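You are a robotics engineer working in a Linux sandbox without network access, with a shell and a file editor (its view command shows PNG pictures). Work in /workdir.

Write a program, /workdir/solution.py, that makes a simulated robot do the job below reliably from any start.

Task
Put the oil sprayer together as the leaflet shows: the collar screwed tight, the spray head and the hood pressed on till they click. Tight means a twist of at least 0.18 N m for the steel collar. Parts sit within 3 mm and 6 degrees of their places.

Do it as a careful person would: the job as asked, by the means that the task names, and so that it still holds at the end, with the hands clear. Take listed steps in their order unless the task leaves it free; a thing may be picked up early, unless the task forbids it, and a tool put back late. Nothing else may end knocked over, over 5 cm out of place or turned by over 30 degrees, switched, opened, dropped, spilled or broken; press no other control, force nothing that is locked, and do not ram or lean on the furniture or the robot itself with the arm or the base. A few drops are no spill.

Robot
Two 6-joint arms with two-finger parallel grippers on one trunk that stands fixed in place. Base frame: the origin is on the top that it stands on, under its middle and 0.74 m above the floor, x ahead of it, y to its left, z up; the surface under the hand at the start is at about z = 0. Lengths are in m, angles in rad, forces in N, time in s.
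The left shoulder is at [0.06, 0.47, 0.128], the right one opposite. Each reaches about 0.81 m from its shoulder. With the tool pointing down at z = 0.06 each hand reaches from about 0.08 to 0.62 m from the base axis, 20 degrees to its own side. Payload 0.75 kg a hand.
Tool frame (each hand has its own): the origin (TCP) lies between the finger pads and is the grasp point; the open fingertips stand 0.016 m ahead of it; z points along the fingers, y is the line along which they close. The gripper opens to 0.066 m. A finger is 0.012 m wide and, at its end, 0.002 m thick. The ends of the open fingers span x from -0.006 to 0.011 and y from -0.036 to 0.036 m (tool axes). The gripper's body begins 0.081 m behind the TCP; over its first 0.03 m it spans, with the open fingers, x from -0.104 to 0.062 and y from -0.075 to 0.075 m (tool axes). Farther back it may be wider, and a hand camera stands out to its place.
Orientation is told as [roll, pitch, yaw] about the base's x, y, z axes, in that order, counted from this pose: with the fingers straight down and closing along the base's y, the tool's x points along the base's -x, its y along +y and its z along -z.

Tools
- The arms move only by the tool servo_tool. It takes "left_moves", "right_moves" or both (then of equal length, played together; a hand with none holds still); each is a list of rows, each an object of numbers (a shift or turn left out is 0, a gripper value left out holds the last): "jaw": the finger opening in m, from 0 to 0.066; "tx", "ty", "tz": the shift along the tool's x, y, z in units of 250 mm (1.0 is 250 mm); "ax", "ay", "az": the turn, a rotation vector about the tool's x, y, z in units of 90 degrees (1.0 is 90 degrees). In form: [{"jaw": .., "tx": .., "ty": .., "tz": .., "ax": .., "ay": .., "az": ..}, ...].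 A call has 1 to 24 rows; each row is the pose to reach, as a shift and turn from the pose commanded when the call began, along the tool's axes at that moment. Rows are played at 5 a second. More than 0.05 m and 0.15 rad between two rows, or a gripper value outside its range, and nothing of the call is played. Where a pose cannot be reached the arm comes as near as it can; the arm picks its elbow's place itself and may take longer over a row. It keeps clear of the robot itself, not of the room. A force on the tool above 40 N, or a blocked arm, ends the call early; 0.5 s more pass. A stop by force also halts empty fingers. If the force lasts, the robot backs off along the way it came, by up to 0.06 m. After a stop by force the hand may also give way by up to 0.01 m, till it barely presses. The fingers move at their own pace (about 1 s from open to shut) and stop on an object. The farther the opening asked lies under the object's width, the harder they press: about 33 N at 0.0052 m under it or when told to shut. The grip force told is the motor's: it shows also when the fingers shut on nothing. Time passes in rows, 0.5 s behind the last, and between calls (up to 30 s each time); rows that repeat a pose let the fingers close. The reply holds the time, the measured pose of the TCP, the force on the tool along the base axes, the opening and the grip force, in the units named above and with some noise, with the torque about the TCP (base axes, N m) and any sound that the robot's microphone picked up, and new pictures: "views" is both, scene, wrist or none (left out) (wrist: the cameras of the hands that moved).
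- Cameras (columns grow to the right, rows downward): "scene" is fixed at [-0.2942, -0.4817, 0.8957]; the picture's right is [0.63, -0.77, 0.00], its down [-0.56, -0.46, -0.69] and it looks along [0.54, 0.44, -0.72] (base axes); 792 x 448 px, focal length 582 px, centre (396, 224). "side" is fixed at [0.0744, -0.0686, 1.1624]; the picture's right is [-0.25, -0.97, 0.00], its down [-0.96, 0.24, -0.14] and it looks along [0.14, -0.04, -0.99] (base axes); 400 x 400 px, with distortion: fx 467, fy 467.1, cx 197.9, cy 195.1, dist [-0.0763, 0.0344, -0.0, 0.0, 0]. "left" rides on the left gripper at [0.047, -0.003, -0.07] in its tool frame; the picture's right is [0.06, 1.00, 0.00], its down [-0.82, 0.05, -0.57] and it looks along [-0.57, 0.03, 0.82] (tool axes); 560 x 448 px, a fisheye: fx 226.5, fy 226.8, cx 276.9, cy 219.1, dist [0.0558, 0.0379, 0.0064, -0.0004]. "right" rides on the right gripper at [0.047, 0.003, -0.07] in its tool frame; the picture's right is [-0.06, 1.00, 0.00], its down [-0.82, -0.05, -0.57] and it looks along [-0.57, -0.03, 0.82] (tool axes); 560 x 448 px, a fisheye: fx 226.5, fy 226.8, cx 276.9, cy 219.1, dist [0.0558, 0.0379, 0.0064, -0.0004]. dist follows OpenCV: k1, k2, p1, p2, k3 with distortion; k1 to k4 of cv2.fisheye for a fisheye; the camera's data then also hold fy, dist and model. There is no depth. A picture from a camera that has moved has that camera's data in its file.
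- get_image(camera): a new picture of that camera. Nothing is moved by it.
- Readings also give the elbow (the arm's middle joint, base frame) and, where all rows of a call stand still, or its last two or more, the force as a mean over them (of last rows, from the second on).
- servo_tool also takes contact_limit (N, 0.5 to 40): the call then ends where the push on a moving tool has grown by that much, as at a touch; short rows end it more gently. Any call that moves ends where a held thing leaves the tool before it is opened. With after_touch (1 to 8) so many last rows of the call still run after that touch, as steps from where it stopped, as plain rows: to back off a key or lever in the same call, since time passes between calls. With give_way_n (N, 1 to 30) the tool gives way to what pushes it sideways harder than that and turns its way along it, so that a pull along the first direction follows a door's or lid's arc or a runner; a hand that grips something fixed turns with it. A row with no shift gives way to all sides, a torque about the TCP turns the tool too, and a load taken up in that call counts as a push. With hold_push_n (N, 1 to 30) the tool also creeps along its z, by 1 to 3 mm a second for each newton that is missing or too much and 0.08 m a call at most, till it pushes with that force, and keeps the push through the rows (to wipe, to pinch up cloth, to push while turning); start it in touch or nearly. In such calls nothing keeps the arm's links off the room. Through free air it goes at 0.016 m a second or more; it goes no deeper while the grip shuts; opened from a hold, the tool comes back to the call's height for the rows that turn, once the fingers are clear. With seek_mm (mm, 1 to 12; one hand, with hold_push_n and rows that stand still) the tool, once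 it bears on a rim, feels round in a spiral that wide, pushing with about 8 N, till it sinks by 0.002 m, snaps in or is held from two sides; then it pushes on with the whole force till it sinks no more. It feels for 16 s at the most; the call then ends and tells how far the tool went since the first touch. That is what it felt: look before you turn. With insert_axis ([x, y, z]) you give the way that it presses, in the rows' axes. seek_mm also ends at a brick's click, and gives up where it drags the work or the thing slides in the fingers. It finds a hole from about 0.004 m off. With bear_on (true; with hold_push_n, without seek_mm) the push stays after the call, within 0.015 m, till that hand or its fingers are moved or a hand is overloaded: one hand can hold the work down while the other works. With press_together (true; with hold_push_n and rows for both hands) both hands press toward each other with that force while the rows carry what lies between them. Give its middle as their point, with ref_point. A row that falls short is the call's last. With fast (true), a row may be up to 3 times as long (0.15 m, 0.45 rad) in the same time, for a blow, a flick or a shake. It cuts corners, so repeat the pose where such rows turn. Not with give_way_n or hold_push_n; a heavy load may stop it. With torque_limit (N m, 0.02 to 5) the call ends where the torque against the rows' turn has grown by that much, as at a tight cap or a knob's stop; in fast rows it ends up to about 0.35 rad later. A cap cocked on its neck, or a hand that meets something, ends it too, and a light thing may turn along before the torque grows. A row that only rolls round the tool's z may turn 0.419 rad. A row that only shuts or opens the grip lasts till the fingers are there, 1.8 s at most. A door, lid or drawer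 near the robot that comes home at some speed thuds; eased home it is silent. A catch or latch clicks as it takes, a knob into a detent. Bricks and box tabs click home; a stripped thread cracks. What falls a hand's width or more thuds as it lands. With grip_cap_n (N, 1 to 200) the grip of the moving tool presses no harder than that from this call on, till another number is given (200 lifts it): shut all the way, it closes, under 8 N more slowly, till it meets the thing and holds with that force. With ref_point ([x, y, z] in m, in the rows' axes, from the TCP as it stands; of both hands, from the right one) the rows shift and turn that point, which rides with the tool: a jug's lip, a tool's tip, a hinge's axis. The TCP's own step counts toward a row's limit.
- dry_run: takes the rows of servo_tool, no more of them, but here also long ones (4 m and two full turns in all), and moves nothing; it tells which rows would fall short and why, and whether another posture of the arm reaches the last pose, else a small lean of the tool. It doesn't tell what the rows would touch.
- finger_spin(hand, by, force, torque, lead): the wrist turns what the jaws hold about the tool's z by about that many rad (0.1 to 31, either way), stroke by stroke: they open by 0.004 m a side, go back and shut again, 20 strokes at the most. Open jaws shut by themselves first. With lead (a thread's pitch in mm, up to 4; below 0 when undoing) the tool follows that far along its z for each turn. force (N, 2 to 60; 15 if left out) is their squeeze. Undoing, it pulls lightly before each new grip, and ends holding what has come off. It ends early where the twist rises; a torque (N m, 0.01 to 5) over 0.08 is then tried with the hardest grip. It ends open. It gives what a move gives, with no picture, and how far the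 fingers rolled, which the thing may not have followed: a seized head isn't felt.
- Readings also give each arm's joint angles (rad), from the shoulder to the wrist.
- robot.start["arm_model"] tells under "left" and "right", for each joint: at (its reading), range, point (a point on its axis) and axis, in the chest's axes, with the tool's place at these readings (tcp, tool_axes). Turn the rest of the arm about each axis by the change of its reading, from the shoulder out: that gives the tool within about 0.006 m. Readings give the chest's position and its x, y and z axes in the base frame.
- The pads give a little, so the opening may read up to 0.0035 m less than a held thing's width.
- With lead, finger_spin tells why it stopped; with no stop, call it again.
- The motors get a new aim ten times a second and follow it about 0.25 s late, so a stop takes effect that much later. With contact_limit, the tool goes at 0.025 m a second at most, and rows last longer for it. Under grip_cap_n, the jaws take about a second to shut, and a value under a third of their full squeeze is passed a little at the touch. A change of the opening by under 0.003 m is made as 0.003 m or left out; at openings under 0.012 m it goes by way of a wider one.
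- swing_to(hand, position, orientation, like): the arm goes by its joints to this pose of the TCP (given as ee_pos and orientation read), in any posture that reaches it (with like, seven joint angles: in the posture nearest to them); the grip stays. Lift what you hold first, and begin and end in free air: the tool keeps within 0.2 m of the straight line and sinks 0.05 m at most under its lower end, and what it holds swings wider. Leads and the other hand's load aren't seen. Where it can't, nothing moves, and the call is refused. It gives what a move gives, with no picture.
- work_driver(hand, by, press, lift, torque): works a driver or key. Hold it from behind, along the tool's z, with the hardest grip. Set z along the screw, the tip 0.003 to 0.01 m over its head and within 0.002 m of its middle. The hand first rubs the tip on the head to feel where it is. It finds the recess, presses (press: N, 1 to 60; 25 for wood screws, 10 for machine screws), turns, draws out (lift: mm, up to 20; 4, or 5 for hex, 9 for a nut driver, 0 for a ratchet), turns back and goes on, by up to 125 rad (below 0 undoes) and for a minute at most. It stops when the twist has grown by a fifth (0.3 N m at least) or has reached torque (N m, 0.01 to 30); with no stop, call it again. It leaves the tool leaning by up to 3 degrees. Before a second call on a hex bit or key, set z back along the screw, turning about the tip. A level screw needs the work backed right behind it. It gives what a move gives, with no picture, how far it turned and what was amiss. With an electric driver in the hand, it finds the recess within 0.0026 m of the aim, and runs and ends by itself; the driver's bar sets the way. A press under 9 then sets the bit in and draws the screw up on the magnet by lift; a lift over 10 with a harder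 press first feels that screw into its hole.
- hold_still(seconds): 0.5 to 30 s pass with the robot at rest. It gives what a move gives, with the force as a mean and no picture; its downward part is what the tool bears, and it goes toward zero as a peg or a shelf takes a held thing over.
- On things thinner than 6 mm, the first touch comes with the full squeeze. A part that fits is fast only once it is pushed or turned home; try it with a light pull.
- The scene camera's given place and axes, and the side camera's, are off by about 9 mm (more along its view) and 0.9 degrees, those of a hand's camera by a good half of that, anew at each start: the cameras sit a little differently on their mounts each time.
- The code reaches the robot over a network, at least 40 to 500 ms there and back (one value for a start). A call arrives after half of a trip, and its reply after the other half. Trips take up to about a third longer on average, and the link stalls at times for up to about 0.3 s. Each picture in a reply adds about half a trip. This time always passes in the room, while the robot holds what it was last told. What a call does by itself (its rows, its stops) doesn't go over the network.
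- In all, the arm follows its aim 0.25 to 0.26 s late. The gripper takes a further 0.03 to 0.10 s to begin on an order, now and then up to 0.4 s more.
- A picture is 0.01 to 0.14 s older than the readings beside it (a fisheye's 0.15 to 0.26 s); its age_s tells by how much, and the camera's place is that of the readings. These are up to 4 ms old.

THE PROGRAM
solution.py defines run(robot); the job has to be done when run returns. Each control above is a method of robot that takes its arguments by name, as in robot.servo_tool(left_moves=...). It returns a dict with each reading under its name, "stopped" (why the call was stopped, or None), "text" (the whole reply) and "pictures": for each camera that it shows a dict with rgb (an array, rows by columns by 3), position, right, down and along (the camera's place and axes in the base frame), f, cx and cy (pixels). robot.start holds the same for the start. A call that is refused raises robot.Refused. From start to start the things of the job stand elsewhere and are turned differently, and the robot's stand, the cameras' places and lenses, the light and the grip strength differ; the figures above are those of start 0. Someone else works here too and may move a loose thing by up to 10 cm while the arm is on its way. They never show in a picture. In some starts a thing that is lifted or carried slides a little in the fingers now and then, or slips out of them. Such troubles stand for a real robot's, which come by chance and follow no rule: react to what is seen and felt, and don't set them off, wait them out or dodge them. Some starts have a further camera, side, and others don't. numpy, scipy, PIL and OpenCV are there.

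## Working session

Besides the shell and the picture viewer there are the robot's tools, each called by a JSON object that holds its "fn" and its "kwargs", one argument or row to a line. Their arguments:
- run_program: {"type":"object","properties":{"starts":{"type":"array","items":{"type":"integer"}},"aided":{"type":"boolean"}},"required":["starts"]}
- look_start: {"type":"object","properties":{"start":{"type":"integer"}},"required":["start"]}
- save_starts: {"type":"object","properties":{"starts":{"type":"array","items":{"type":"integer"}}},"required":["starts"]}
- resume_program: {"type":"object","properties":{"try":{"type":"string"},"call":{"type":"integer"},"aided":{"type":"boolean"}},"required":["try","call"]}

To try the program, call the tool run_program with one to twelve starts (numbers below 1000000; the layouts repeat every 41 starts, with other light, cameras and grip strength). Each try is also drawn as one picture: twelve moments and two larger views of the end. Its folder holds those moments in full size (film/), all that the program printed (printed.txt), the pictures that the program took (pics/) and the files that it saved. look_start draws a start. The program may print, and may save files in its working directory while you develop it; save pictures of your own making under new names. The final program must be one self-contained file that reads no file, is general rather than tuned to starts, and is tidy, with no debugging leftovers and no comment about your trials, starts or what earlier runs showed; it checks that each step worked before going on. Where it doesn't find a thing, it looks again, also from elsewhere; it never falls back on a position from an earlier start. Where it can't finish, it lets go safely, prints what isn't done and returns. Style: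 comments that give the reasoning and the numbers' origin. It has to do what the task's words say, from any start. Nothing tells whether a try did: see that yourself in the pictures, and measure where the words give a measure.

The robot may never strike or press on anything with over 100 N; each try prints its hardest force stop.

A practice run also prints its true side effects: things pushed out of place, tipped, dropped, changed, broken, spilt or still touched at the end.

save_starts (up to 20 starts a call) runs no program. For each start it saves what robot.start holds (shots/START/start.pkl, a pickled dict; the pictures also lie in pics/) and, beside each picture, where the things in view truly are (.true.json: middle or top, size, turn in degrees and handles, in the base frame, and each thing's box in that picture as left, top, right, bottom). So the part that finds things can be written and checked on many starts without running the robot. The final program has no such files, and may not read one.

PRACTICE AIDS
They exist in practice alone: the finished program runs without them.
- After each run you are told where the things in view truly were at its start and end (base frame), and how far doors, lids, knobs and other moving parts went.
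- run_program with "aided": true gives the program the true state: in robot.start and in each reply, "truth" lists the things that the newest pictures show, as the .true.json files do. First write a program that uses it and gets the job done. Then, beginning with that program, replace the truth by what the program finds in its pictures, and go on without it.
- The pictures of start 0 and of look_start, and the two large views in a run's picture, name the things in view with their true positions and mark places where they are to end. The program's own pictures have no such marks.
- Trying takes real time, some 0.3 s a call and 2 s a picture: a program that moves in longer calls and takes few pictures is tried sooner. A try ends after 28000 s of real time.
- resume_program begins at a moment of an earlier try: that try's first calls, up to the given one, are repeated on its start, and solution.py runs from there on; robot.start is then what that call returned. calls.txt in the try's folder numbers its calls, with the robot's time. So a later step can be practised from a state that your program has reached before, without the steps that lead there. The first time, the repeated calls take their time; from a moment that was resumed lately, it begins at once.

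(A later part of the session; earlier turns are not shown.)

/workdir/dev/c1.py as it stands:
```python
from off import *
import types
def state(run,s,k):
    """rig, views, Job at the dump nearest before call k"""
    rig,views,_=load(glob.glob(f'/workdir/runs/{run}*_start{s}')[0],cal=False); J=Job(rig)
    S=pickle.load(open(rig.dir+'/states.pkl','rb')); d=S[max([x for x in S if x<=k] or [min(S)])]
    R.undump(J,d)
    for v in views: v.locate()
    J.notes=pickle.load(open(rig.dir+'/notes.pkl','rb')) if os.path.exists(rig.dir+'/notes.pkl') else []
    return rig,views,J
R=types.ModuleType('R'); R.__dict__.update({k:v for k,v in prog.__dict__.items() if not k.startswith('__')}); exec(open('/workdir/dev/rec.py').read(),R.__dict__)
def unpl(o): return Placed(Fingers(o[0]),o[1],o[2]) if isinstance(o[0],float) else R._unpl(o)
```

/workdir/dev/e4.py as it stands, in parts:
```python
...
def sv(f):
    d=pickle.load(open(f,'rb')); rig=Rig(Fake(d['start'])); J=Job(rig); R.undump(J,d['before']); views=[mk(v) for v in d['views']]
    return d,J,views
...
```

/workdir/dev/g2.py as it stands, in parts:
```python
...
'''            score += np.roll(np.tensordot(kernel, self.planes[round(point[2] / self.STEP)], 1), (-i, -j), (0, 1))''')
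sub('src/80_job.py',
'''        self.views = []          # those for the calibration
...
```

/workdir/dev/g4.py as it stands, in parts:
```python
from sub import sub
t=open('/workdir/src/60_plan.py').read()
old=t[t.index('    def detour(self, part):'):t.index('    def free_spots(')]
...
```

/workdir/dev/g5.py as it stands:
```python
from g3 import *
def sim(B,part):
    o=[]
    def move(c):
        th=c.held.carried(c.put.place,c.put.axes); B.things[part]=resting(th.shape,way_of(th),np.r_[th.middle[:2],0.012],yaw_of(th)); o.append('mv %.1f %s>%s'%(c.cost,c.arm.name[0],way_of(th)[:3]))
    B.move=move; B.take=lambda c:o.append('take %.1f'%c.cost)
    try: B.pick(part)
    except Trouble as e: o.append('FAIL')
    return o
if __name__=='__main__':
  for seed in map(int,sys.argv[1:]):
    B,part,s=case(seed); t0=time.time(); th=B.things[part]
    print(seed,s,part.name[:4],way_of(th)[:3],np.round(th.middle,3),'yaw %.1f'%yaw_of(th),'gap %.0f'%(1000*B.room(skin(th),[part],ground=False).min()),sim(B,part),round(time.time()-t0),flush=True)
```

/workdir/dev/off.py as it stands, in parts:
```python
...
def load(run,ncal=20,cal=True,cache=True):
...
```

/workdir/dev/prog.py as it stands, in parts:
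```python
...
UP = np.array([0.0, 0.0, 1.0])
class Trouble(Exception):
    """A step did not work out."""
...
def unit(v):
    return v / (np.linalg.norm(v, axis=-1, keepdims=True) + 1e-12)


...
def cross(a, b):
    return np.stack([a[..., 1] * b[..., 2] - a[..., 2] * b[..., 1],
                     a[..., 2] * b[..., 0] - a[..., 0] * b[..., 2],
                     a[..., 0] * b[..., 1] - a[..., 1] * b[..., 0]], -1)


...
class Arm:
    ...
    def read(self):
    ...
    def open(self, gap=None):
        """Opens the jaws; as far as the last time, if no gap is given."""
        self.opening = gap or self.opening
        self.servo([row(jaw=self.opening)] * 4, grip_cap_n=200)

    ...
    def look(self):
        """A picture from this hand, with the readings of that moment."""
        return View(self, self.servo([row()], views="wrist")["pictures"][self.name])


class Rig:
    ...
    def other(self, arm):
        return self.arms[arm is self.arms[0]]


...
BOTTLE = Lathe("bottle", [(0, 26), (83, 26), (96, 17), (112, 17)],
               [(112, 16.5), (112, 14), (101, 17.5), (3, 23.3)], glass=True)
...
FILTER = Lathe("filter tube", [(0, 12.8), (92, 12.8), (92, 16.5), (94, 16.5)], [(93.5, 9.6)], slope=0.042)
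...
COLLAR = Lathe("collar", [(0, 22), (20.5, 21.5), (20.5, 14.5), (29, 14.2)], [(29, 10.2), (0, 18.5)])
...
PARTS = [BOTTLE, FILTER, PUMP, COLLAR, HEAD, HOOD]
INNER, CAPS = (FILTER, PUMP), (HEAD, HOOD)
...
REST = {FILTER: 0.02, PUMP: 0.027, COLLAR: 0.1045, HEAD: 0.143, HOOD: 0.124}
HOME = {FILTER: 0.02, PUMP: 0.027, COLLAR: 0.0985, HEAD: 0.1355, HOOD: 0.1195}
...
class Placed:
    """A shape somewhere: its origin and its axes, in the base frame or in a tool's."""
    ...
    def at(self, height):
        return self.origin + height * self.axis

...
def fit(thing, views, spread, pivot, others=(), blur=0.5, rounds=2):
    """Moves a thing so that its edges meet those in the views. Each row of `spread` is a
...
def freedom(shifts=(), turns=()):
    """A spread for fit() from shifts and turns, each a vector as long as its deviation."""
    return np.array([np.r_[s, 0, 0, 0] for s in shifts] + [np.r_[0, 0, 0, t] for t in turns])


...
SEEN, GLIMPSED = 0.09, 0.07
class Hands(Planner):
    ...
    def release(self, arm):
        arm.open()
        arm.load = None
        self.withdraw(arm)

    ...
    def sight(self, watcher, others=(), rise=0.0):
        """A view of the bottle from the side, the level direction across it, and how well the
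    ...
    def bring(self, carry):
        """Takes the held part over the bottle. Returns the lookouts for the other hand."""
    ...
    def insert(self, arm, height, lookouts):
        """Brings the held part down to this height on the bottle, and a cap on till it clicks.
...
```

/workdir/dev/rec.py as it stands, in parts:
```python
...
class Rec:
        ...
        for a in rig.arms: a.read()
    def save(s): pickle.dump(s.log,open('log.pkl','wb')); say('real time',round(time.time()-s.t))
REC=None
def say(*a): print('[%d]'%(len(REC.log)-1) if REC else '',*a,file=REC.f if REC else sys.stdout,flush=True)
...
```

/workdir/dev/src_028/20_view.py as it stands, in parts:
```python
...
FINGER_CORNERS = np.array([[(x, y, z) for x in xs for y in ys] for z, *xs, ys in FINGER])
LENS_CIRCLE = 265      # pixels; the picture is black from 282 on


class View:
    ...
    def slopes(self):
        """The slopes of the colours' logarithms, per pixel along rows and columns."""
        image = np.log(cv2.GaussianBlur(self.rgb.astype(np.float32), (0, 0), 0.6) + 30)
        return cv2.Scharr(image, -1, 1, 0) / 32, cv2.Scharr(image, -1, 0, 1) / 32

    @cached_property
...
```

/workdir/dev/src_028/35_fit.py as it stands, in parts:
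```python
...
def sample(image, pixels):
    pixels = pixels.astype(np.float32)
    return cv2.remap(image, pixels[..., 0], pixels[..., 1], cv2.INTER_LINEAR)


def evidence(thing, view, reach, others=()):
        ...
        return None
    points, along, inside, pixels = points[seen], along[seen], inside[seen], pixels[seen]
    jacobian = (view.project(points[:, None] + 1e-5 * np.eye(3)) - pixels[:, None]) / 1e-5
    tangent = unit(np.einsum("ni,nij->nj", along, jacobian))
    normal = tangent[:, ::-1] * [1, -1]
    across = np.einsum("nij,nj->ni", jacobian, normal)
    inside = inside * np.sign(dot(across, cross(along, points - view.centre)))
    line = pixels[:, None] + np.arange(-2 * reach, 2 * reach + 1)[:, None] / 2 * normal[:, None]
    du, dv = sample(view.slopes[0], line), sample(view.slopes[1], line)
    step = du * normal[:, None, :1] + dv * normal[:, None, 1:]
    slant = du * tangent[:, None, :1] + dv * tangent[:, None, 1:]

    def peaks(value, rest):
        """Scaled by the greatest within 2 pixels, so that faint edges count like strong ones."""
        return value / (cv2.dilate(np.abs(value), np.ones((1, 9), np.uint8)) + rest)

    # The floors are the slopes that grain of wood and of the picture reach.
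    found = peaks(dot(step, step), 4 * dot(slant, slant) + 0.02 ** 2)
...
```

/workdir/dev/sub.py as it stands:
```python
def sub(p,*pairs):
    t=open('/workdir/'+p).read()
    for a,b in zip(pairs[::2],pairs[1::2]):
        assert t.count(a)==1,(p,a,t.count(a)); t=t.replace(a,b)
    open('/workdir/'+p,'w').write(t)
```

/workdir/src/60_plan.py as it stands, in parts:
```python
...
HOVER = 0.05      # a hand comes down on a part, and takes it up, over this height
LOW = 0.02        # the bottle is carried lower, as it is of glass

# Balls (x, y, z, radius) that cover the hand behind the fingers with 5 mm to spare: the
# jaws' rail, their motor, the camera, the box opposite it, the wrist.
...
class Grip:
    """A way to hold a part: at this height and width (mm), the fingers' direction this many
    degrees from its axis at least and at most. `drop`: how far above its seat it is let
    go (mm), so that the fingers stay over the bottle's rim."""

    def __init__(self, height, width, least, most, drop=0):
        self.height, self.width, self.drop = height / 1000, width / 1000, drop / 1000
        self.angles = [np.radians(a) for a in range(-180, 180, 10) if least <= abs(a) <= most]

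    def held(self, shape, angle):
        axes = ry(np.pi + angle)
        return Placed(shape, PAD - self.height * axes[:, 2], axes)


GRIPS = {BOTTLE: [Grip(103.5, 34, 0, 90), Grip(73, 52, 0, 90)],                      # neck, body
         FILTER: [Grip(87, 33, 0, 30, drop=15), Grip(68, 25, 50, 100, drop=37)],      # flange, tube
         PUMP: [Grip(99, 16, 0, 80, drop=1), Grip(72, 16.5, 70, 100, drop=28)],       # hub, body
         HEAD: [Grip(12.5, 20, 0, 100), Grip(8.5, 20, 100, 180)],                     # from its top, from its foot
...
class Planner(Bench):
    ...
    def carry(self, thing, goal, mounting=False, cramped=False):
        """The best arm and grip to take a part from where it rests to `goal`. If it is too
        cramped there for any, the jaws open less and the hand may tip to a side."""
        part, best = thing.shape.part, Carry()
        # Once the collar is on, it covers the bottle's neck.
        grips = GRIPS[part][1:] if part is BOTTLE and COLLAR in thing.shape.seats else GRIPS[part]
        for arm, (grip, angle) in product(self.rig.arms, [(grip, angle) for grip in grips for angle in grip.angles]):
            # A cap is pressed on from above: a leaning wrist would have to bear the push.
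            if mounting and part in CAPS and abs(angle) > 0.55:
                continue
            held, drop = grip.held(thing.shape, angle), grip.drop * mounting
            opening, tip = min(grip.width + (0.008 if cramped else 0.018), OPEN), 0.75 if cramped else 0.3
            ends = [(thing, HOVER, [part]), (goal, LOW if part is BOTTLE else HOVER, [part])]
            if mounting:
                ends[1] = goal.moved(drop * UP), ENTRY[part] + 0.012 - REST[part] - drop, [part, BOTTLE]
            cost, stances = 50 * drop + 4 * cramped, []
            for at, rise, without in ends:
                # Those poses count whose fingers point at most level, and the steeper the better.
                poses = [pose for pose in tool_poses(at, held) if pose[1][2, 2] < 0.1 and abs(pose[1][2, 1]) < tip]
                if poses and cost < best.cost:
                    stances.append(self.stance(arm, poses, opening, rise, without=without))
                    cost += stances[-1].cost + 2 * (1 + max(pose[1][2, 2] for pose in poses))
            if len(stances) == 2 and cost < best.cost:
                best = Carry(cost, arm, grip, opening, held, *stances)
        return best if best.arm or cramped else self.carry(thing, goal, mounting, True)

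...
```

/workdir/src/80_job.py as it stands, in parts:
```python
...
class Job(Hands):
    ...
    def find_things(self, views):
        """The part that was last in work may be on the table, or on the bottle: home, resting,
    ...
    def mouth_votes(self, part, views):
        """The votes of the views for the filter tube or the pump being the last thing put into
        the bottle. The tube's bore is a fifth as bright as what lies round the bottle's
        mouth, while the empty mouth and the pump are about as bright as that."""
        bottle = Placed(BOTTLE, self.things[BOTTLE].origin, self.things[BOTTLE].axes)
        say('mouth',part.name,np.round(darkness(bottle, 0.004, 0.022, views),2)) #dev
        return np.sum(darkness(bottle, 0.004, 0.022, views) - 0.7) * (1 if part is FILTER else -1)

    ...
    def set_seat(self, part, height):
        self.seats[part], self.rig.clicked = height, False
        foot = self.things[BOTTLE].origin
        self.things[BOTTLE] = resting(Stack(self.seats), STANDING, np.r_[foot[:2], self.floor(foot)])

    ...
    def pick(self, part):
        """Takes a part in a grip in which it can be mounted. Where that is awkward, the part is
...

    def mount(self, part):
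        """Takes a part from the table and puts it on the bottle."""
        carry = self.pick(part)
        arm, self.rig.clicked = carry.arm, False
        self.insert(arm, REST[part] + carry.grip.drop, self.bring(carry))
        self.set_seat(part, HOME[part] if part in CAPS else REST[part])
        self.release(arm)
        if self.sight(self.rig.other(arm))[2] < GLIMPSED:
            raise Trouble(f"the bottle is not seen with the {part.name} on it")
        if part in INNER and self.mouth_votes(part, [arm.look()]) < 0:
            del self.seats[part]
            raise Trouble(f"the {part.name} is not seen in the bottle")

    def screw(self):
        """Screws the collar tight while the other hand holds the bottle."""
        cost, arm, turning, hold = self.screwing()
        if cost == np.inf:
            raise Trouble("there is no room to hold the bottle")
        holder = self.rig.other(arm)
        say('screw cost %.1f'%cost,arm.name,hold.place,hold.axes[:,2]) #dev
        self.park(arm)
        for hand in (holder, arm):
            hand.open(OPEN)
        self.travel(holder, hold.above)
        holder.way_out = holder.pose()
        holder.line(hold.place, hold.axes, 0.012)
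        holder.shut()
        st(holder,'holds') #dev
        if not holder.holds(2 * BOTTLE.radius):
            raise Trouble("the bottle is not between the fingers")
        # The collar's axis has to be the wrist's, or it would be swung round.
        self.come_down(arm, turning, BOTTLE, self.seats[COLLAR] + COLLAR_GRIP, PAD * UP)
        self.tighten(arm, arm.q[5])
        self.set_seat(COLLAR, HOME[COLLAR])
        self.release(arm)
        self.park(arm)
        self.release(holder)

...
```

```bash
cd /workdir/dev; cat > g6.py <<'E'
from c1 import *
import gc
for d in sorted(glob.glob('/workdir/runs/02[6-9]_start*'))[int(sys.argv[1])::2]:
    run,s=os.path.basename(d).split('_start')
    if not os.path.exists(d+'/log.pkl'): continue
    rig,views,J=state(run,s,9999); S=pickle.load(open(d+'/states.pkl','rb')); o=[]
    V={v.k:v for v in views}; N=J.notes
    for i,(k,tag,name,seen,was,others,nv) in enumerate(N):
        if tag!='sight' or others or not isinstance(was[0],dict): continue
        # the sight after letting go: the stack has grown since the sight before
        prev=[n for n in N[:i] if n[1]=='sight']
        if not prev or len(prev[-1][4][0])>=len(was[0]): continue
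        v=V[k]; b=unpl(was); sn=unpl(seen); c0=v.centre; v.centre=c0+b.origin-sn.origin
        n=len(was[0]); r=[]
        for part in PARTS[n-1:n+1]:
            if part in INNER: continue
            h=REST[part] if part is COLLAR else HOME[part]
            g=Placed(part,b.at(h),b.axes); across=cross(unit((b.origin-v.centre)*[1,1,0]),UP)
            f=fit(g,[v],freedom([0.001*across,0.001*UP]),g.middle)
            r.append('%s%s %.2f(%+.0f)'%('+' if part is PARTS[n-1] else '-',part.name[:2],f.quality,1000*(f.origin-g.origin)[2]))
        o.append(' '.join(r)); v.centre=c0
    print(run,s,' | '.join(o),flush=True); del rig,views,J,V; gc.collect()
E
(python3 g6.py 0 > m0.txt 2>&1 & python3 g6.py 1 > m1.txt 2>&1; wait); sort m0.txt m1.txt
```

```text
026 107  | -co 0.05(-3) | +co 0.22(+0) -sp 0.11(-3) | +sp 0.21(-0) -ho 0.10(-2) | +ho 0.23(+3)
026 112  | -co 0.09(-1) | +co 0.14(-0) -sp 0.10(-2) | +sp 0.22(+0) -ho 0.03(-1) | +ho 0.19(+0)
026 113  | -co 0.09(+1) | +co 0.24(-0) -sp 0.09(-2) | +sp 0.20(-0) -ho 0.03(-1) | +ho 0.24(+0)
026 114  | -co 0.03(+1) | +co 0.24(+0) -sp 0.11(-2) | +sp 0.18(-0) -ho 0.09(-0) | +ho 0.26(+0)
026 118  | -co 0.07(-2) | +co 0.16(-0) -sp 0.11(-3) | +sp 0.17(-0) -ho 0.06(-2) | +ho 0.25(-0)
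026 119  | -co 0.14(-2) | +co 0.19(-0) -sp 0.12(-1) | +sp 0.24(+0) -ho 0.09(-1) | +ho 0.21(+0)
026 120  | -co 0.09(-2) | +co 0.19(-0) -sp 0.12(-2) | +sp 0.20(+1) -ho 0.09(-2) | +ho 0.24(-0)
026 121  | -co 0.07(-3) | +co 0.25(+0) -sp 0.13(-1) | +sp 0.20(+0) -ho 0.05(-0) | +ho 0.20(+0)
027 122  | -co 0.08(-2) | +co 0.18(-0) -sp 0.12(-2) | +sp 0.22(+0) -ho 0.09(-2) | +ho 0.25(+0)
027 123  | -co 0.09(-2) | +co 0.17(-0) -sp 0.03(-2) | +sp 0.26(+0) -ho 0.03(-1) | +ho 0.21(+0)
027 124  | -co 0.05(-2) | +co 0.14(-0) -sp 0.05(+0) | +sp 0.12(+0) -ho 0.06(-2) | +ho 0.19(+0)
027 125 -co 0.04(-1) | +co 0.19(+0) -sp 0.10(-1) | +sp 0.18(+1) -ho 0.05(-3) | +ho 0.24(+0)
027 126 
027 127  | -co 0.07(-1) | +co 0.17(-2) -sp 0.16(-3) | +sp 0.25(+0) -ho 0.07(+0) | +ho 0.20(+0)
027 128  | -co 0.04(-1) | +co 0.29(-0) -sp 0.11(-2) | +sp 0.21(+0) -ho 0.08(-1) | +ho 0.19(+0)
027 129  | -co 0.09(-2) | +co 0.19(+0) -sp 0.14(-3) | +sp 0.21(+0) -ho 0.02(-2) | +ho 0.23(+0)
028 116  | -co 0.04(+3) | +co 0.29(+0) -sp 0.11(-2) | +sp 0.19(+0) -ho 0.20(-2) | +ho 0.21(+0)
028 121  | -co 0.09(-3) | +co 0.15(-0) -sp 0.09(-2) | +sp 0.19(+0) -ho 0.05(-0) | +ho 0.23(+0)
028 125  | -co 0.06(-1) | +co 0.19(-0) -sp 0.16(-3) | +sp 0.16(-0) -ho 0.08(-3) | +ho 0.22(+0)
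028 126  | -co 0.07(+0) | +co 0.21(+0) -sp 0.10(-2) | +sp 0.20(+0) -ho 0.09(-0) | +ho 0.23(-0)
029 100  | -co 0.03(-1) | +co 0.16(-0) -sp 0.07(-2) | +sp 0.22(-0) -ho 0.05(-1) | +ho 0.18(-0)
029 102  | -co 0.02(+2) | +co 0.18(-0) -sp 0.15(+1) | +sp 0.26(+0) -ho 0.07(-1) | +ho 0.17(+0)
029 103  | -co 0.04(-1) | +co 0.21(-0) -sp 0.16(-4) | +sp 0.21(+0) -ho 0.04(-1) | +ho 0.07(-2)
029 104  | -co 0.05(-2) | +co 0.26(-0) -sp 0.07(-2) | +sp 0.24(-0) -ho 0.13(-1) | +ho 0.17(-0)
029 105  | -co 0.05(-1) | +co 0.24(-0) -sp 0.08(-2)
```

```bash
cd /workdir/dev; cat > g7.py <<'E'
from sub import sub
t=open('/workdir/src/80_job.py').read()
old=t[t.index('    def mount(self, part):'):t.index('    def screw(self):')]
sub('src/80_job.py',old,'''    def mount(self, part):
        """Takes a part from the table and puts it on the bottle."""
        self.rig.clicked = False
        carry = self.pick(part)
        self.insert(carry.arm, REST[part] + carry.grip.drop, self.bring(carry))
        self.set_seat(part, HOME[part] if part in CAPS else REST[part])
        self.release(carry.arm)
        if not self.shows(part, carry.arm):
            del self.seats[part]
            raise Trouble(f"the {part.name} is not seen on the bottle")

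    def shows(self, part, arm):
        """Whether the part that an arm has let go is on the bottle. That hand can look into the
        bottle's mouth, and the other one sees the outer parts from the side."""
        view, across, quality = self.sight(self.rig.other(arm))
        if quality < GLIMPSED:
            return False
        if part in INNER:
            return self.mouth_votes(part, [arm.look()]) >= 0
        guess = Placed(part, self.things[BOTTLE].at(self.seats[part]), np.eye(3))
        say('shows %.2f'%fit(guess, [view], freedom([0.001 * across, 0.001 * UP]), guess.middle).quality) #dev
        return fit(guess, [view], freedom([0.001 * across, 0.001 * UP]), guess.middle).quality > 1.2 * SEEN

''',
'''        self.seats[part], self.rig.clicked = height, False
''','''        self.seats[part] = height
''')
sub('src/60_plan.py',
'''    go (mm), so that the fingers stay over the bottle's rim."""

    def __init__(self, height, width, least, most, drop=0):
        self.height, self.width, self.drop = height / 1000, width / 1000, drop / 1000
''','''    go (mm), so that the fingers stay over the bottle's rim. If that is more than FALL, the
    grip only serves to move the part."""

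    def __init__(self, height, width, least, most, drop=0):
        self.height, self.width, self.drop = height / 1000, width / 1000, drop / 1000
''',
'''LOW = 0.02        # the bottle is carried lower, as it is of glass
''','''LOW = 0.02        # the bottle is carried lower, as it is of glass
FALL = 0.04       # the farthest that a part is let slide into the bottle
''',
'''         FILTER: [Grip(87, 33, 0, 30, drop=15), Grip(68, 25, 50, 100, drop=37)],      # flange, tube
''','''         FILTER: [Grip(87, 33, 0, 30, drop=15), Grip(68, 25, 50, 100, drop=37),       # flange, tube
                  Grip(35, 25, 70, 110, drop=70)],
''',
'''            if mounting and part in CAPS and abs(angle) > 0.55:
''','''            if mounting and (grip.drop > FALL or part in CAPS and abs(angle) > 0.55):
''')
E
python3 g7.py; cd ..; python3 build.py dev/rec.py dev/main.py; cd dev; python3 g5.py 142 195 & python3 g5.py 3; wait
cat > g8.py <<'E'
from e4 import *
import resource,time
d,J,views=sv('sv0/for_125_166.pkl'); t=time.time(); J.find_things(views); print(time.time()-t,resource.getrusage(0).ru_maxrss/1000)
bg=J.background; del J,views,d
d,J,views=sv('sv/125_166.pkl'); J.carried=1; J.background=bg; t=time.time(); J.find_things(views); print(J.seats,time.time()-t,resource.getrusage(0).ru_maxrss/1000)
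E
python3 g8.py
```

```text
3 33 filt lyi [0.155 0.153 0.027] yaw -0.8 gap 11 ['mv 6.3 l>lyi', 'take 4.0'] 7
142 0 filt lyi [0.244 0.231 0.027] yaw -2.8 gap 6 ['mv 8.3 l>lyi', 'take 4.3'] 14
195 10 filt lyi [ 0.251 -0.175  0.027] yaw -2.5 gap 9 ['mv 9.8 r>sta', 'take 1.4'] 3
search hood merit 0.493 ('standing', array([ 0.4342, -0.1976,  0.0332]), 0.45, dict_values([]))
search spray head merit 0.722 ('standing', array([ 0.1938, -0.108 ,  0.0102]), 0.53, dict_values([]))
search filter tube merit 0.418 ('standing', array([ 0.3251, -0.154 ,  0.0604]), 0.4, dict_values([]))
search bottle merit 0.096 ('standing', array([ 0.3119, -0.001 ,  0.0696]), 0.19, dict_values([0.0]))
search pump merit 0.163 ('lying', array([0.4146, 0.2072, 0.0241]), 0.29, dict_values([]))
search collar merit 0.174 ('standing', array([ 0.4595, -0.033 ,  0.0279]), 0.24, dict_values([]))
6.7746477127075195 513.648
search hood merit 0.519 ('standing', array([ 0.4344, -0.1973,  0.033 ]), 0.47, dict_values([]))
search spray head merit 0.678 ('standing', array([ 0.194 , -0.1079,  0.0103]), 0.52, dict_values([]))
search filter tube merit 0.075 ('lying', array([ 0.2608, -0.1835,  0.0269]), 0.13, dict_values([]))Traceback (most recent call last):
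  File "/workdir/dev/g8.py", line 5, in <module>
    d,J,views=sv('sv/125_166.pkl'); J.carried=1; J.background=bg; t=time.time(); J.find_things(views); print(J.seats,time.time()-t,resource.getrusage(0).ru_maxrss/1000)
                                                                                 ~~~~~~~~~~~~~^^^^^^^
  File "/workdir/dev/prog.py", line 1630, in find_things
    self.search(stacks if shape is BOTTLE else [shape], chart, least)
    ~~~~~~~~~~~^^^^^^^^^^^^^^^^^^^^^^^^^^^^^^^^^^^^^^^^^^^^^^^^^^^^^^
  File "/workdir/dev/prog.py", line 996, in search
    for guess in chart.peaks([resting(shape, way, level * UP, yaw) for yaw in yaws],
                 ~~~~~~~~~~~^^^^^^^^^^^^^^^^^^^^^^^^^^^^^^^^^^^^^^^^^^^^^^^^^^^^^^^^
                             allowed & (self.floor(GRID) == level), 4 if way == LYING else 2):
                             ^^^^^^^^^^^^^^^^^^^^^^^^^^^^^^^^^^^^^^^^^^^^^^^^^^^^^^^^^^^^^^^^
  File "/workdir/dev/prog.py", line 855, in peaks
    scores = np.array([self.match(thing) for thing in things])
                       ~~~~~~~~~~^^^^^^^
  File "/workdir/dev/prog.py", line 850, in match
    score += np.roll(np.tensordot(kernel, self.planes[round(point[2] / self.STEP)], 1), (-i, -j), (0, 1))
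                                          ~~~~~~~~~~~^^^^^^^^^^^^^^^^^^^^^^^^^^^^^
IndexError: index 51 is out of bounds for axis 0 with size 47
```

```bash
cd /workdir/dev; cat > g9.py <<'E'
from sub import sub
sub('src/20_view.py','''        """The slopes of the colours' logarithms, per pixel along rows and columns."""
        image = np.log(cv2.GaussianBlur(self.rgb.astype(np.float32), (0, 0), 0.6) + 30)
        return cv2.Scharr(image, -1, 1, 0) / 32, cv2.Scharr(image, -1, 0, 1) / 32
''','''        """The slopes of the colours' logarithms, per pixel along rows and columns. They are
        kept as whole numbers of SLOPE_UNIT, which takes half the memory."""
        image = np.log(cv2.GaussianBlur(self.rgb.astype(np.float32), (0, 0), 0.6) + 30) / SLOPE_UNIT
        return np.int16(cv2.Scharr(image, -1, 1, 0) / 32), np.int16(cv2.Scharr(image, -1, 0, 1) / 32)
''','''LENS_CIRCLE = 265      # pixels; the picture is black from 282 on
''','''LENS_CIRCLE = 265      # pixels; the picture is black from 282 on
SLOPE_UNIT = np.float32(0.00005)
''')
sub('src/35_fit.py','''    du, dv = sample(view.slopes[0], line), sample(view.slopes[1], line)
''','''    du, dv = (SLOPE_UNIT * sample(slope, line) for slope in view.slopes)
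''')
sub('dev/rec.py',"say('real time',round(time.time()-s.t))","say('real time',round(time.time()-s.t),'MB',__import__('resource').getrusage(0).ru_maxrss//1000)")
E
python3 g9.py; cd ..; python3 build.py dev/rec.py dev/main.py; cd dev; python3 g8.py
```

```text
   MEM  peak 221 now 222
   MEM loaded peak 238 now 238
   MEM chart peak 377 now 346
   MEM block peak 387 now 359
   MEM ('search', 'hood', 'merit 0.493') peak 442 now 409
   MEM ('search', 'spray head', 'merit 0.723') peak 442 now 413
   MEM ('search', 'filter tube', 'merit 0.418') peak 442 now 429
   MEM ('search', 'bottle', 'merit 0.096') peak 442 now 429
   MEM ('search', 'pump', 'merit 0.163') peak 456 now 450
   MEM ('search', 'collar', 'merit 0.174') peak 456 now 450
   MEM first peak 456 now 400
   MEM ('search', 'hood', 'merit 0.519') peak 456 now 437
   MEM ('search', 'spray head', 'merit 0.678') peak 456 now 437
   MEM ('search', 'filter tube', 'merit 0.075') peak 459 now 459
   MEM ('search', 'bottle', 'merit 0.065') peak 459 now 459
   MEM ('search', 'pump', 'merit 0.143') peak 468 now 468
   MEM ('search', 'collar', 'merit 0.152') peak 468 now 468
   MEM ('mouth', 'filter tube', array([-0.02, -0.08,  0.11,  0.12, -0.07, -0.07,  0.16,  0.08])) peak 468 now 468
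   MEM ('search', 'filter tube', 'merit 0.075') peak 468 now 468
{} 9.690923690795898
   MEM  peak 468 now 416
```

{"fn": "run_program", "kwargs": {
  "starts": [130,131,132,133,137,138]
}}

```text
start 130: the program ran to its end; ended at 956 s after 330 calls; force stops 0; side effects: none; picture: runs/030_start130/film.png
truly, at the start (base frame, m): glass sprayer bottle middle [0.317, -0.04, 0.068], turned 176.0 degrees; steel filter tube middle [0.437, 0.126, 0.059], turned -50.0 degrees; white spray pump middle [0.441, 0.065, 0.023], turned -102.0 degrees; steel collar middle [0.457, -0.007, 0.027], turned 8.0 degrees; green spray head middle [0.251, 0.121, 0.022], turned -19.0 degrees; pale green hood middle [0.363, -0.113, 0.032], turned -43.0 degrees; drying block middle [0.348, 0.202, 0.032], turned -90.0 degrees; small maple board middle [0.347, 0.037, 0.006], turned -90.0 degrees; oil sprayer leaflet middle [0.621, 0.018, 0.133], turned -88.0 degrees
truly, at the end (base frame, m): glass sprayer bottle middle [0.251, 0.002, 0.068], turned 175.0 degrees; steel filter tube middle [0.25, 0.002, 0.079], turned -76.0 degrees; white spray pump middle [0.25, 0.002, 0.098], turned 14.0 degrees; steel collar middle [0.251, 0.002, 0.125], turned 26.0 degrees; green spray head middle [0.25, 0.002, 0.157], turned -104.0 degrees; pale green hood middle [0.251, 0.002, 0.152], turned -58.0 degrees; drying block middle [0.348, 0.202, 0.032], turned -90.0 degrees
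Trouble: the collar is not seen on the bottle.
The oil sprayer is put together.

start 131: the program ran to its end; ended at 719 s after 277 calls; force stops 0; side effects: none; picture: runs/030_start131/film.png
truly, at the start (base frame, m): glass sprayer bottle middle [0.26, -0.079, 0.068], turned -42.0 degrees; steel filter tube middle [0.316, 0.024, 0.059], turned -80.0 degrees; white spray pump middle [0.389, 0.059, 0.023], turned 12.0 degrees; steel collar middle [0.424, -0.046, 0.027], turned -14.0 degrees; green spray head middle [0.239, 0.075, 0.022], turned 98.0 degrees; pale green hood middle [0.399, -0.174, 0.032], turned 48.0 degrees; drying block middle [0.308, 0.115, 0.032], turned -90.0 degrees; small maple board middle [0.308, -0.05, 0.006], turned -90.0 degrees; oil sprayer leaflet middle [0.57, 0.003, 0.133], turned -88.0 degrees
truly, at the end (base frame, m): glass sprayer bottle middle [0.205, -0.049, 0.068], turned -76.0 degrees; steel filter tube middle [0.206, -0.048, 0.079], turned -62.0 degrees; white spray pump middle [0.206, -0.049, 0.098], turned -137.0 degrees; steel collar middle [0.205, -0.049, 0.125], turned -149.0 degrees; green spray head middle [0.206, -0.049, 0.157], turned 8.0 degrees; pale green hood middle [0.205, -0.049, 0.152], turned 33.0 degrees; drying block middle [0.308, 0.115, 0.032], turned -90.0 degrees; small maple board middle [0.308, -0.05, 0.006], turned -90.0 degrees
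The oil sprayer is put together.

start 132: the program ran to its end; ended at 778 s after 280 calls; force stops 0; side effects: none; picture: runs/030_start132/film.png
truly, at the start (base frame, m): glass sprayer bottle middle [0.168, -0.061, 0.068], turned 33.0 degrees; steel filter tube middle [0.299, -0.159, 0.059], turned -22.0 degrees; white spray pump middle [0.28, 0.239, 0.023], turned 150.0 degrees; steel collar middle [0.328, -0.096, 0.027], turned 167.0 degrees; green spray head middle [0.049, -0.116, 0.01], turned 75.0 degrees; pale green hood middle [0.227, 0.019, 0.032], turned -128.0 degrees; oil sprayer leaflet middle [0.477, -0.05, 0.133], turned -88.0 degrees; drying block middle [0.208, 0.165, 0.032], turned -90.0 degrees; small maple board middle [0.208, 0.0, 0.006], turned -90.0 degrees
truly, at the end (base frame, m): glass sprayer bottle middle [0.17, -0.055, 0.068], turned 33.0 degrees; steel filter tube middle [0.17, -0.056, 0.079], turned -69.0 degrees; white spray pump middle [0.17, -0.056, 0.098], turned -9.0 degrees; steel collar middle [0.17, -0.055, 0.125], turned -8.0 degrees; green spray head middle [0.17, -0.056, 0.157], turned 105.0 degrees; pale green hood middle [0.17, -0.055, 0.152], turned 150.0 degrees; drying block middle [0.208, 0.165, 0.032], turned -90.0 degrees
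The oil sprayer is put together.

start 133: the program ran to its end; ended at 1129 s after 485 calls; force stops 0; side effects: none; picture: runs/030_start133/film.png
truly, at the start (base frame, m): glass sprayer bottle middle [0.164, -0.158, 0.068], turned 107.0 degrees; steel filter tube middle [0.237, -0.111, 0.059], turned 103.0 degrees; white spray pump middle [0.209, 0.206, 0.076], turned -90.0 degrees; steel collar middle [0.303, 0.091, 0.027], turned -162.0 degrees; green spray head middle [0.104, -0.053, 0.022], turned 142.0 degrees; pale green hood middle [0.25, -0.229, 0.032], turned -12.0 degrees; oil sprayer leaflet middle [0.473, 0.027, 0.133], turned -90.0 degrees; small maple board middle [0.208, 0.0, 0.006], turned -90.0 degrees; drying block middle [0.208, 0.165, 0.032], turned -90.0 degrees
truly, at the end (base frame, m): glass sprayer bottle middle [0.247, -0.001, 0.068], turned 136.0 degrees; steel filter tube middle [0.237, -0.111, 0.059], turned 103.0 degrees; white spray pump middle [0.244, -0.004, 0.097], turned -106.0 degrees; steel collar middle [0.303, 0.091, 0.027], turned -162.0 degrees; green spray head middle [0.104, -0.053, 0.022], turned 142.0 degrees; pale green hood middle [0.25, -0.229, 0.032], turned -12.0 degrees; drying block middle [0.208, 0.165, 0.032], turned -90.0 degrees
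Trouble: the filter tube is not seen on the bottle.
Trouble: the pump was not found.
Trouble: the pump was not found.
Trouble: the pump was not found.
Trouble: the pump was not found.
Trouble: the pump was not found.
Trouble: the pump was not found.
Trouble: the pump was not found.
Trouble: the pump was not found.
Trouble: the pump was not found.
Not done: filter tube, pump, collar, spray head, hood.

start 137: the program ran to its end; ended at 1664 s after 621 calls; force stops 0; side effects: none; picture: runs/030_start137/film.png
truly, at the start (base frame, m): glass sprayer bottle middle [0.164, -0.063, 0.068], turned 140.0 degrees; steel filter tube middle [0.258, 0.062, 0.059], turned -168.0 degrees; white spray pump middle [0.294, -0.051, 0.023], turned -37.0 degrees; steel collar middle [0.32, 0.019, 0.027], turned 110.0 degrees; green spray head middle [0.135, -0.334, 0.01], turned 57.0 degrees; pale green hood middle [0.312, -0.207, 0.032], turned 33.0 degrees; oil sprayer leaflet middle [0.469, 0.094, 0.133], turned -89.0 degrees
truly, at the end (base frame, m): glass sprayer bottle middle [0.175, 0.012, 0.068], turned 171.0 degrees; steel filter tube middle [0.174, 0.012, 0.079], turned 170.0 degrees; white spray pump middle [0.174, 0.012, 0.098], turned -147.0 degrees; steel collar middle [0.175, 0.012, 0.125], turned -80.0 degrees; green spray head middle [0.135, -0.334, 0.01], turned 57.0 degrees; pale green hood middle [0.312, -0.207, 0.032], turned 33.0 degrees; drying block middle [0.202, 0.146, 0.032], turned -89.0 degrees; oil sprayer leaflet middle [0.469, 0.094, 0.133], turned -89.0 degrees
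Trouble: there is no free way for the right arm.
Trouble: there is no free way for the right arm.
Trouble: there is no free way for the right arm.
Trouble: there is no free way for the right arm.
Trouble: there is no free way for the right arm.
Trouble: the left arm fell short.
Trouble: there is no free way for the right arm.
Trouble: there is no free way for the right arm.
Trouble: there is no free way for the right arm.
Trouble: there is no free way for the right arm.
Not done: spray head, hood.

start 138: the program ran to its end; ended at 754 s after 304 calls; force stops 0; side effects: none; picture: runs/030_start138/film.png
truly, at the start (base frame, m): glass sprayer bottle middle [0.27, -0.039, 0.068], turned 105.0 degrees; steel filter tube middle [0.417, 0.132, 0.059], turned 121.0 degrees; white spray pump middle [0.375, 0.226, 0.023], turned 24.0 degrees; steel collar middle [0.398, -0.019, 0.027], turned 49.0 degrees; green spray head middle [0.13, -0.107, 0.01], turned -2.0 degrees; pale green hood middle [0.295, -0.131, 0.032], turned -167.0 degrees; drying block middle [0.308, 0.165, 0.032], turned -90.0 degrees; small maple board middle [0.308, 0.0, 0.006], turned -90.0 degrees; oil sprayer leaflet middle [0.565, 0.027, 0.133], turned -91.0 degrees
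truly, at the end (base frame, m): glass sprayer bottle middle [0.256, 0.004, 0.068], turned 86.0 degrees; steel filter tube middle [0.256, 0.004, 0.079], turned 86.0 degrees; white spray pump middle [0.256, 0.004, 0.098], turned -74.0 degrees; steel collar middle [0.256, 0.004, 0.125], turned 81.0 degrees; green spray head middle [0.256, 0.004, 0.157], turned 101.0 degrees; pale green hood middle [0.256, 0.004, 0.152], turned -151.0 degrees; drying block middle [0.308, 0.165, 0.032], turned -90.0 degrees
The oil sprayer is put together.
```

```bash
cd /workdir; head -n 62 runs/030_start133/out.txt | cut -c1-170; echo; grep -n "TROUBLE\|\] move\|\] mount\|REFUSED\|stopped=s" runs/030_start137/out.txt | cut -c1-200; grep -h "shows\|real time" runs/030_start*/out.txt | tr '\n' ' '; grep -B12 -A8 TROUBLE runs/030_start130/out.txt | cut -c1-170
```

```text
[48] search hood merit 0.528 ('standing', array([ 0.2457, -0.2295,  0.0324]), 0.49, dict_values([]))
[48] search spray head merit 0.514 ('standing', array([ 0.0981, -0.0531,  0.0209]), 0.43, dict_values([]))
[48] search filter tube merit 0.605 ('standing', array([0.2052, 0.2073, 0.0602]), 0.53, dict_values([]))
[48] search bottle merit 0.046 ('standing', array([ 0.1593, -0.158 ,  0.0685]), 0.13, dict_values([0.0]))
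[48] search pump merit 0.140 ('standing', array([ 0.2317, -0.1112,  0.0735]), 0.21, dict_values([]))
[48] search collar merit 0.183 ('standing', array([0.2982, 0.0914, 0.0275]), 0.24, dict_values([]))
[48] bottle [(np.float64(11.2), array([0.2013, 0.0022])), (np.float64(10.9), array([0.2413, 0.0022])), (np.float64(11.8), array([0.2813, 0.0022])), (np.float64(12.4), arr
[48] move bottle cost 0.7 right 0.1035 [ 0.  0. -1.] to [0.2413 0.0022 0.1255]
[51] down bottle q 0.23 [-0.4  0.6  0.9] tilt 0.0
[53] down bottle q 0.22 [-0.1  0.1  0.4] tilt 0.0
[57] gripped right p [ 161.  -156.   126.9] gap 32.8
[64] set bottle q 0.20 [ 1.9 -1.1  0.2] tilt 0.0
[64] mount filter tube cost 1.7 left 0.087 [-0.1736  0.     -0.9848]
[69] down filter tube q 0.55 [ 0.4 -0.8 -0.3] tilt 0.0
[71] down filter tube q 0.51 [ 0.  -0.3 -0.4] tilt 0.0
[75] gripped left p [206.3 205.5 109.7] gap 28.8
[78] over bottle q 0.14 [-0.4 -0.6  0. ] tilt 0.0
[78] lookouts 1.0 2.0 cost 6.1 5.6
[81] sight bottle q 0.23 [-1.5 -0.7  1.2] tilt 0.0
[85] sight bottle q 0.16 [-1.3  0.8  1.4] tilt 0.0
[85] watch2 filter tube q 0.11 [-4.3 -0.5  1.4] tilt 2.6
[86] lower 0.117 [  0.5  -0.6 117.8] [-0.1  1.  -2.6]
[91] settle failed [0.0113 0.9312 0.0685 0.4602 3.9911 0.0359]
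[91] poised [  0.   -0.5 111.9]
[92] sight bottle q 0.15 [-1.1  0.7  1.5] tilt 0.0
[92] watch1 filter tube q 0.06 [-1.9  0.8 -0.4] tilt 0.5
[92] off 1.8
[97] settle failed [-0.3027 -1.0266  1.5611  5.3541  8.9955 -2.2816]
[97] poised [  0.2  -0.3 115.3]
[98] lower 0.104 [ -0.   -0.6 105.9] [  4.2 -10.4   5.5]
[99] lower 0.090 [-0.4  0.5 88.3] [-1.3 -1.3 -3.2]
[100] lower 0.072 [-1.  -0.3 69.6] [  7.4 -16.4   5. ]
[101] lower 0.054 [ 0.8 -1.1 57.3] [ 2.9 -8.1  2.6]
[102] lower 0.041 [ 1.1  0.2 42.6] [ 2.5 -4.1  1.2]
[103] lower 0.035 [-1.1 -0.  36.2] [  6.5 -16.    7.2]
[106] sight bottle q 0.12 [-1.   0.7  0.7] tilt 0.0
[107] mouth filter tube [-0.26]
[107] TROUBLE the filter tube is not seen on the bottle
[153] search hood merit 0.511 ('standing', array([ 0.2456, -0.2295,  0.0326]), 0.47, dict_values([]))
[153] search spray head merit 0.510 ('standing', array([ 0.0979, -0.053 ,  0.0207]), 0.43, dict_values([]))
[153] search filter tube merit 0.452 ('standing', array([ 0.2319, -0.1113,  0.0603]), 0.39, dict_values([]))
[153] search bottle merit 0.198 ('standing', array([ 0.2389, -0.004 ,  0.0706]), 0.25, dict_values([0.0, 0.02]))
[153] search pump merit 0.023 ('standing', array([0.2845, 0.1024, 0.0702]), 0.08, dict_values([]))
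[153] search collar merit 0.160 ('standing', array([0.2979, 0.0911, 0.0276]), 0.21, dict_values([]))
[153] mouth filter tube [-0.1   0.05  0.09 -0.06 -0.31 -0.11 -0.01 -0.1  -0.02 -0.13]
[153] TROUBLE the pump was not found
[193] search hood merit 0.573 ('standing', array([ 0.2458, -0.2296,  0.0322]), 0.52, dict_values([]))
[193] search spray head merit 0.518 ('standing', array([ 0.0982, -0.0533,  0.021 ]), 0.43, dict_values([]))
[193] search filter tube merit 0.590 ('standing', array([ 0.2319, -0.1112,  0.0597]), 0.46, dict_values([]))
[193] search bottle merit 0.157 ('standing', array([ 0.2386, -0.0039,  0.0706]), 0.21, dict_values([0.0, 0.02]))
[193] search pump merit 0.010 ('lying', array([0.2284, 0.2721, 0.0237]), 0.05, dict_values([]))
[193] search collar merit 0.144 ('standing', array([0.298 , 0.0911, 0.0277]), 0.2, dict_values([]))
[193] mouth filter tube [-0.06  0.06  0.   -0.18 -0.   -0.15 -0.09 -0.22 -0.27]
[193] TROUBLE the pump was not found
[233] search hood merit 0.489 ('standing', array([ 0.2455, -0.2295,  0.0327]), 0.46, dict_values([]))
[233] search spray head merit 0.480 ('standing', array([ 0.0979, -0.0529,  0.0211]), 0.41, dict_values([]))
[233] search filter tube merit 0.475 ('standing', array([ 0.2318, -0.1111,  0.0603]), 0.38, dict_values([]))
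[233] search bottle merit 0.151 ('standing', array([ 0.2387, -0.004 ,  0.0704]), 0.22, dict_values([0.0, 0.02]))
[233] search pump merit 0.027 ('standing', array([0.2914, 0.1032, 0.0703]), 0.09, dict_values([]))
[233] search collar merit 0.152 ('standing', array([0.2981, 0.0911, 0.0274]), 0.2, dict_values([]))
[233] mouth filter tube [ 0.06 -0.01  0.14 -0.11 -0.24 -0.01 -0.27 -0.25 -0.25]
[233] TROUBLE the pump was not found

8:[48] move bottle cost 0.8 right 0.1035 [ 0.  0. -1.] to [0.1718 0.0118 0.1255]
13:[63] mount filter tube cost 1.7 left 0.087 [ 0.  0. -1.]
36:[96] mount pump cost 2.8 right 0.099 [ 0.866  0.    -0.5  ]
60:[132] mount collar cost 1.8 left 0.0135 [ 0.  0. -1.]
94:[202]    #202 servo_tool stopped=stopped in row 9 (left hand): the torque grew by the amount asked; the commanded pose is now the measured one  {}
102:[214] move spray head cost 10.8 right 0.0085 [0.766  0.     0.6428] to [ 0.29   -0.0093  0.0281]
106:[219] TROUBLE there is no free way for the right arm
111:[263] move spray head cost 11.4 right 0.0085 [0.766  0.     0.6428] to [ 0.29   -0.0093  0.0281]
115:[268] TROUBLE there is no free way for the right arm
120:[310] move spray head cost 10.7 right 0.0085 [0.766  0.     0.6428] to [ 0.29   -0.0093  0.0281]
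124:[315] TROUBLE there is no free way for the right arm
129:[357] move spray head cost 11.0 right 0.0085 [0.766  0.     0.6428] to [ 0.29   -0.0093  0.0281]
133:[362] TROUBLE there is no free way for the right arm
138:[408] move spray head cost 11.2 right 0.0085 [0.766  0.     0.6428] to [ 0.29   -0.0093  0.0281]
142:[413] TROUBLE there is no free way for the right arm
144:[426] TROUBLE the left arm fell short
149:[467] move spray head cost 11.5 right 0.0085 [0.766  0.     0.6428] to [ 0.29   -0.0093  0.0281]
153:[472] TROUBLE there is no free way for the right arm
158:[514] move spray head cost 11.0 right 0.0085 [0.766  0.     0.6428] to [ 0.29   -0.0093  0.0281]
162:[519] TROUBLE there is no free way for the right arm
167:[563] move spray head cost 10.7 right 0.0085 [0.766  0.     0.6428] to [ 0.29   -0.0093  0.0281]
171:[568] TROUBLE there is no free way for the right arm
176:[614] move spray head cost 10.8 right 0.0085 [0.766  0.     0.6428] to [ 0.29   -0.0093  0.0281]
180:[619] TROUBLE there is no free way for the right arm
[168] shows 0.08 [291] shows 0.14 [326] shows 0.20 [330] real time 1169 MB 351 [163] shows 0.24 [237] shows 0.20 [274] shows 0.28 [277] real time 934 MB 336 [154] shows 0.12 [240] shows 0.14 [277] shows 0.16 [280] real time 1053 MB 334 [485] real time 1214 MB 480 [168] shows 0.15 [621] real time 2056 MB 454 [158] shows 0.26 [260] shows 0.17 [300] shows 0.27 [304] real time 1054 MB 333 [155] sight bottle q 0.21 [-0.5  0.4 -1.9] tilt 0.0
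[155] fingers [-0.4  0.4 -0.3]
[155] watch1 collar q 0.22 [0.3 0.7 0.1] tilt 0.3
[155] off 1.0
[159] poised [  0.5  -0.1 147.6]
[160] lower 0.136 [ -0.    0.2 137.6] [1.5 3.6 1.5]
[161] lower 0.122 [  0.3  -0.9 122.1] [ 1.4  1.8 -0.9]
[163] poised [  0.4  -0.5 120.9]
[164] lower 0.109 [  0.4   1.2 107.8] [ 0.3  1.8 -2.6]
[165] lower 0.104 [  0.    0.3 105.9] [1.7 6.1 1.1]
[168] sight bottle q 0.09 [-1.2  1.1  0.9] tilt 0.0
[168] shows 0.08
[168] TROUBLE the collar is not seen on the bottle
[213] search hood merit 0.409 ('standing', array([ 0.3648, -0.1133,  0.0317]), 0.47, dict_values([]))
[213] search spray head merit 0.552 ('standing', array([0.2533, 0.1223, 0.0214]), 0.47, dict_values([]))
[213] search bottle merit 0.092 ('standing', array([0.2528, 0.0014, 0.0843]), 0.14, dict_values([0.0, 0.02, 0.027, 0.1045]))
[213] search collar merit 0.020 ('lying', array([0.1544, 0.0103, 0.0219]), 0.12, dict_values([]))
[213] on bottle collar 0.1045 False
[213] bottle [(np.float64(5.4), None), (np.float64(8.9), array([0.2506, 0.0024])), (np.float64(9.6), array([ 0.2913, -0.0022])), (np.float64(9.1), array([ 0.2513, -0.0378
[213] screw cost 2.6 left [ 0.2495 -0.0008  0.0842] [ 0.8243  0.5639 -0.0508]
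[219] holds right p [248.1  -0.3  81.7] gap 50.1
```

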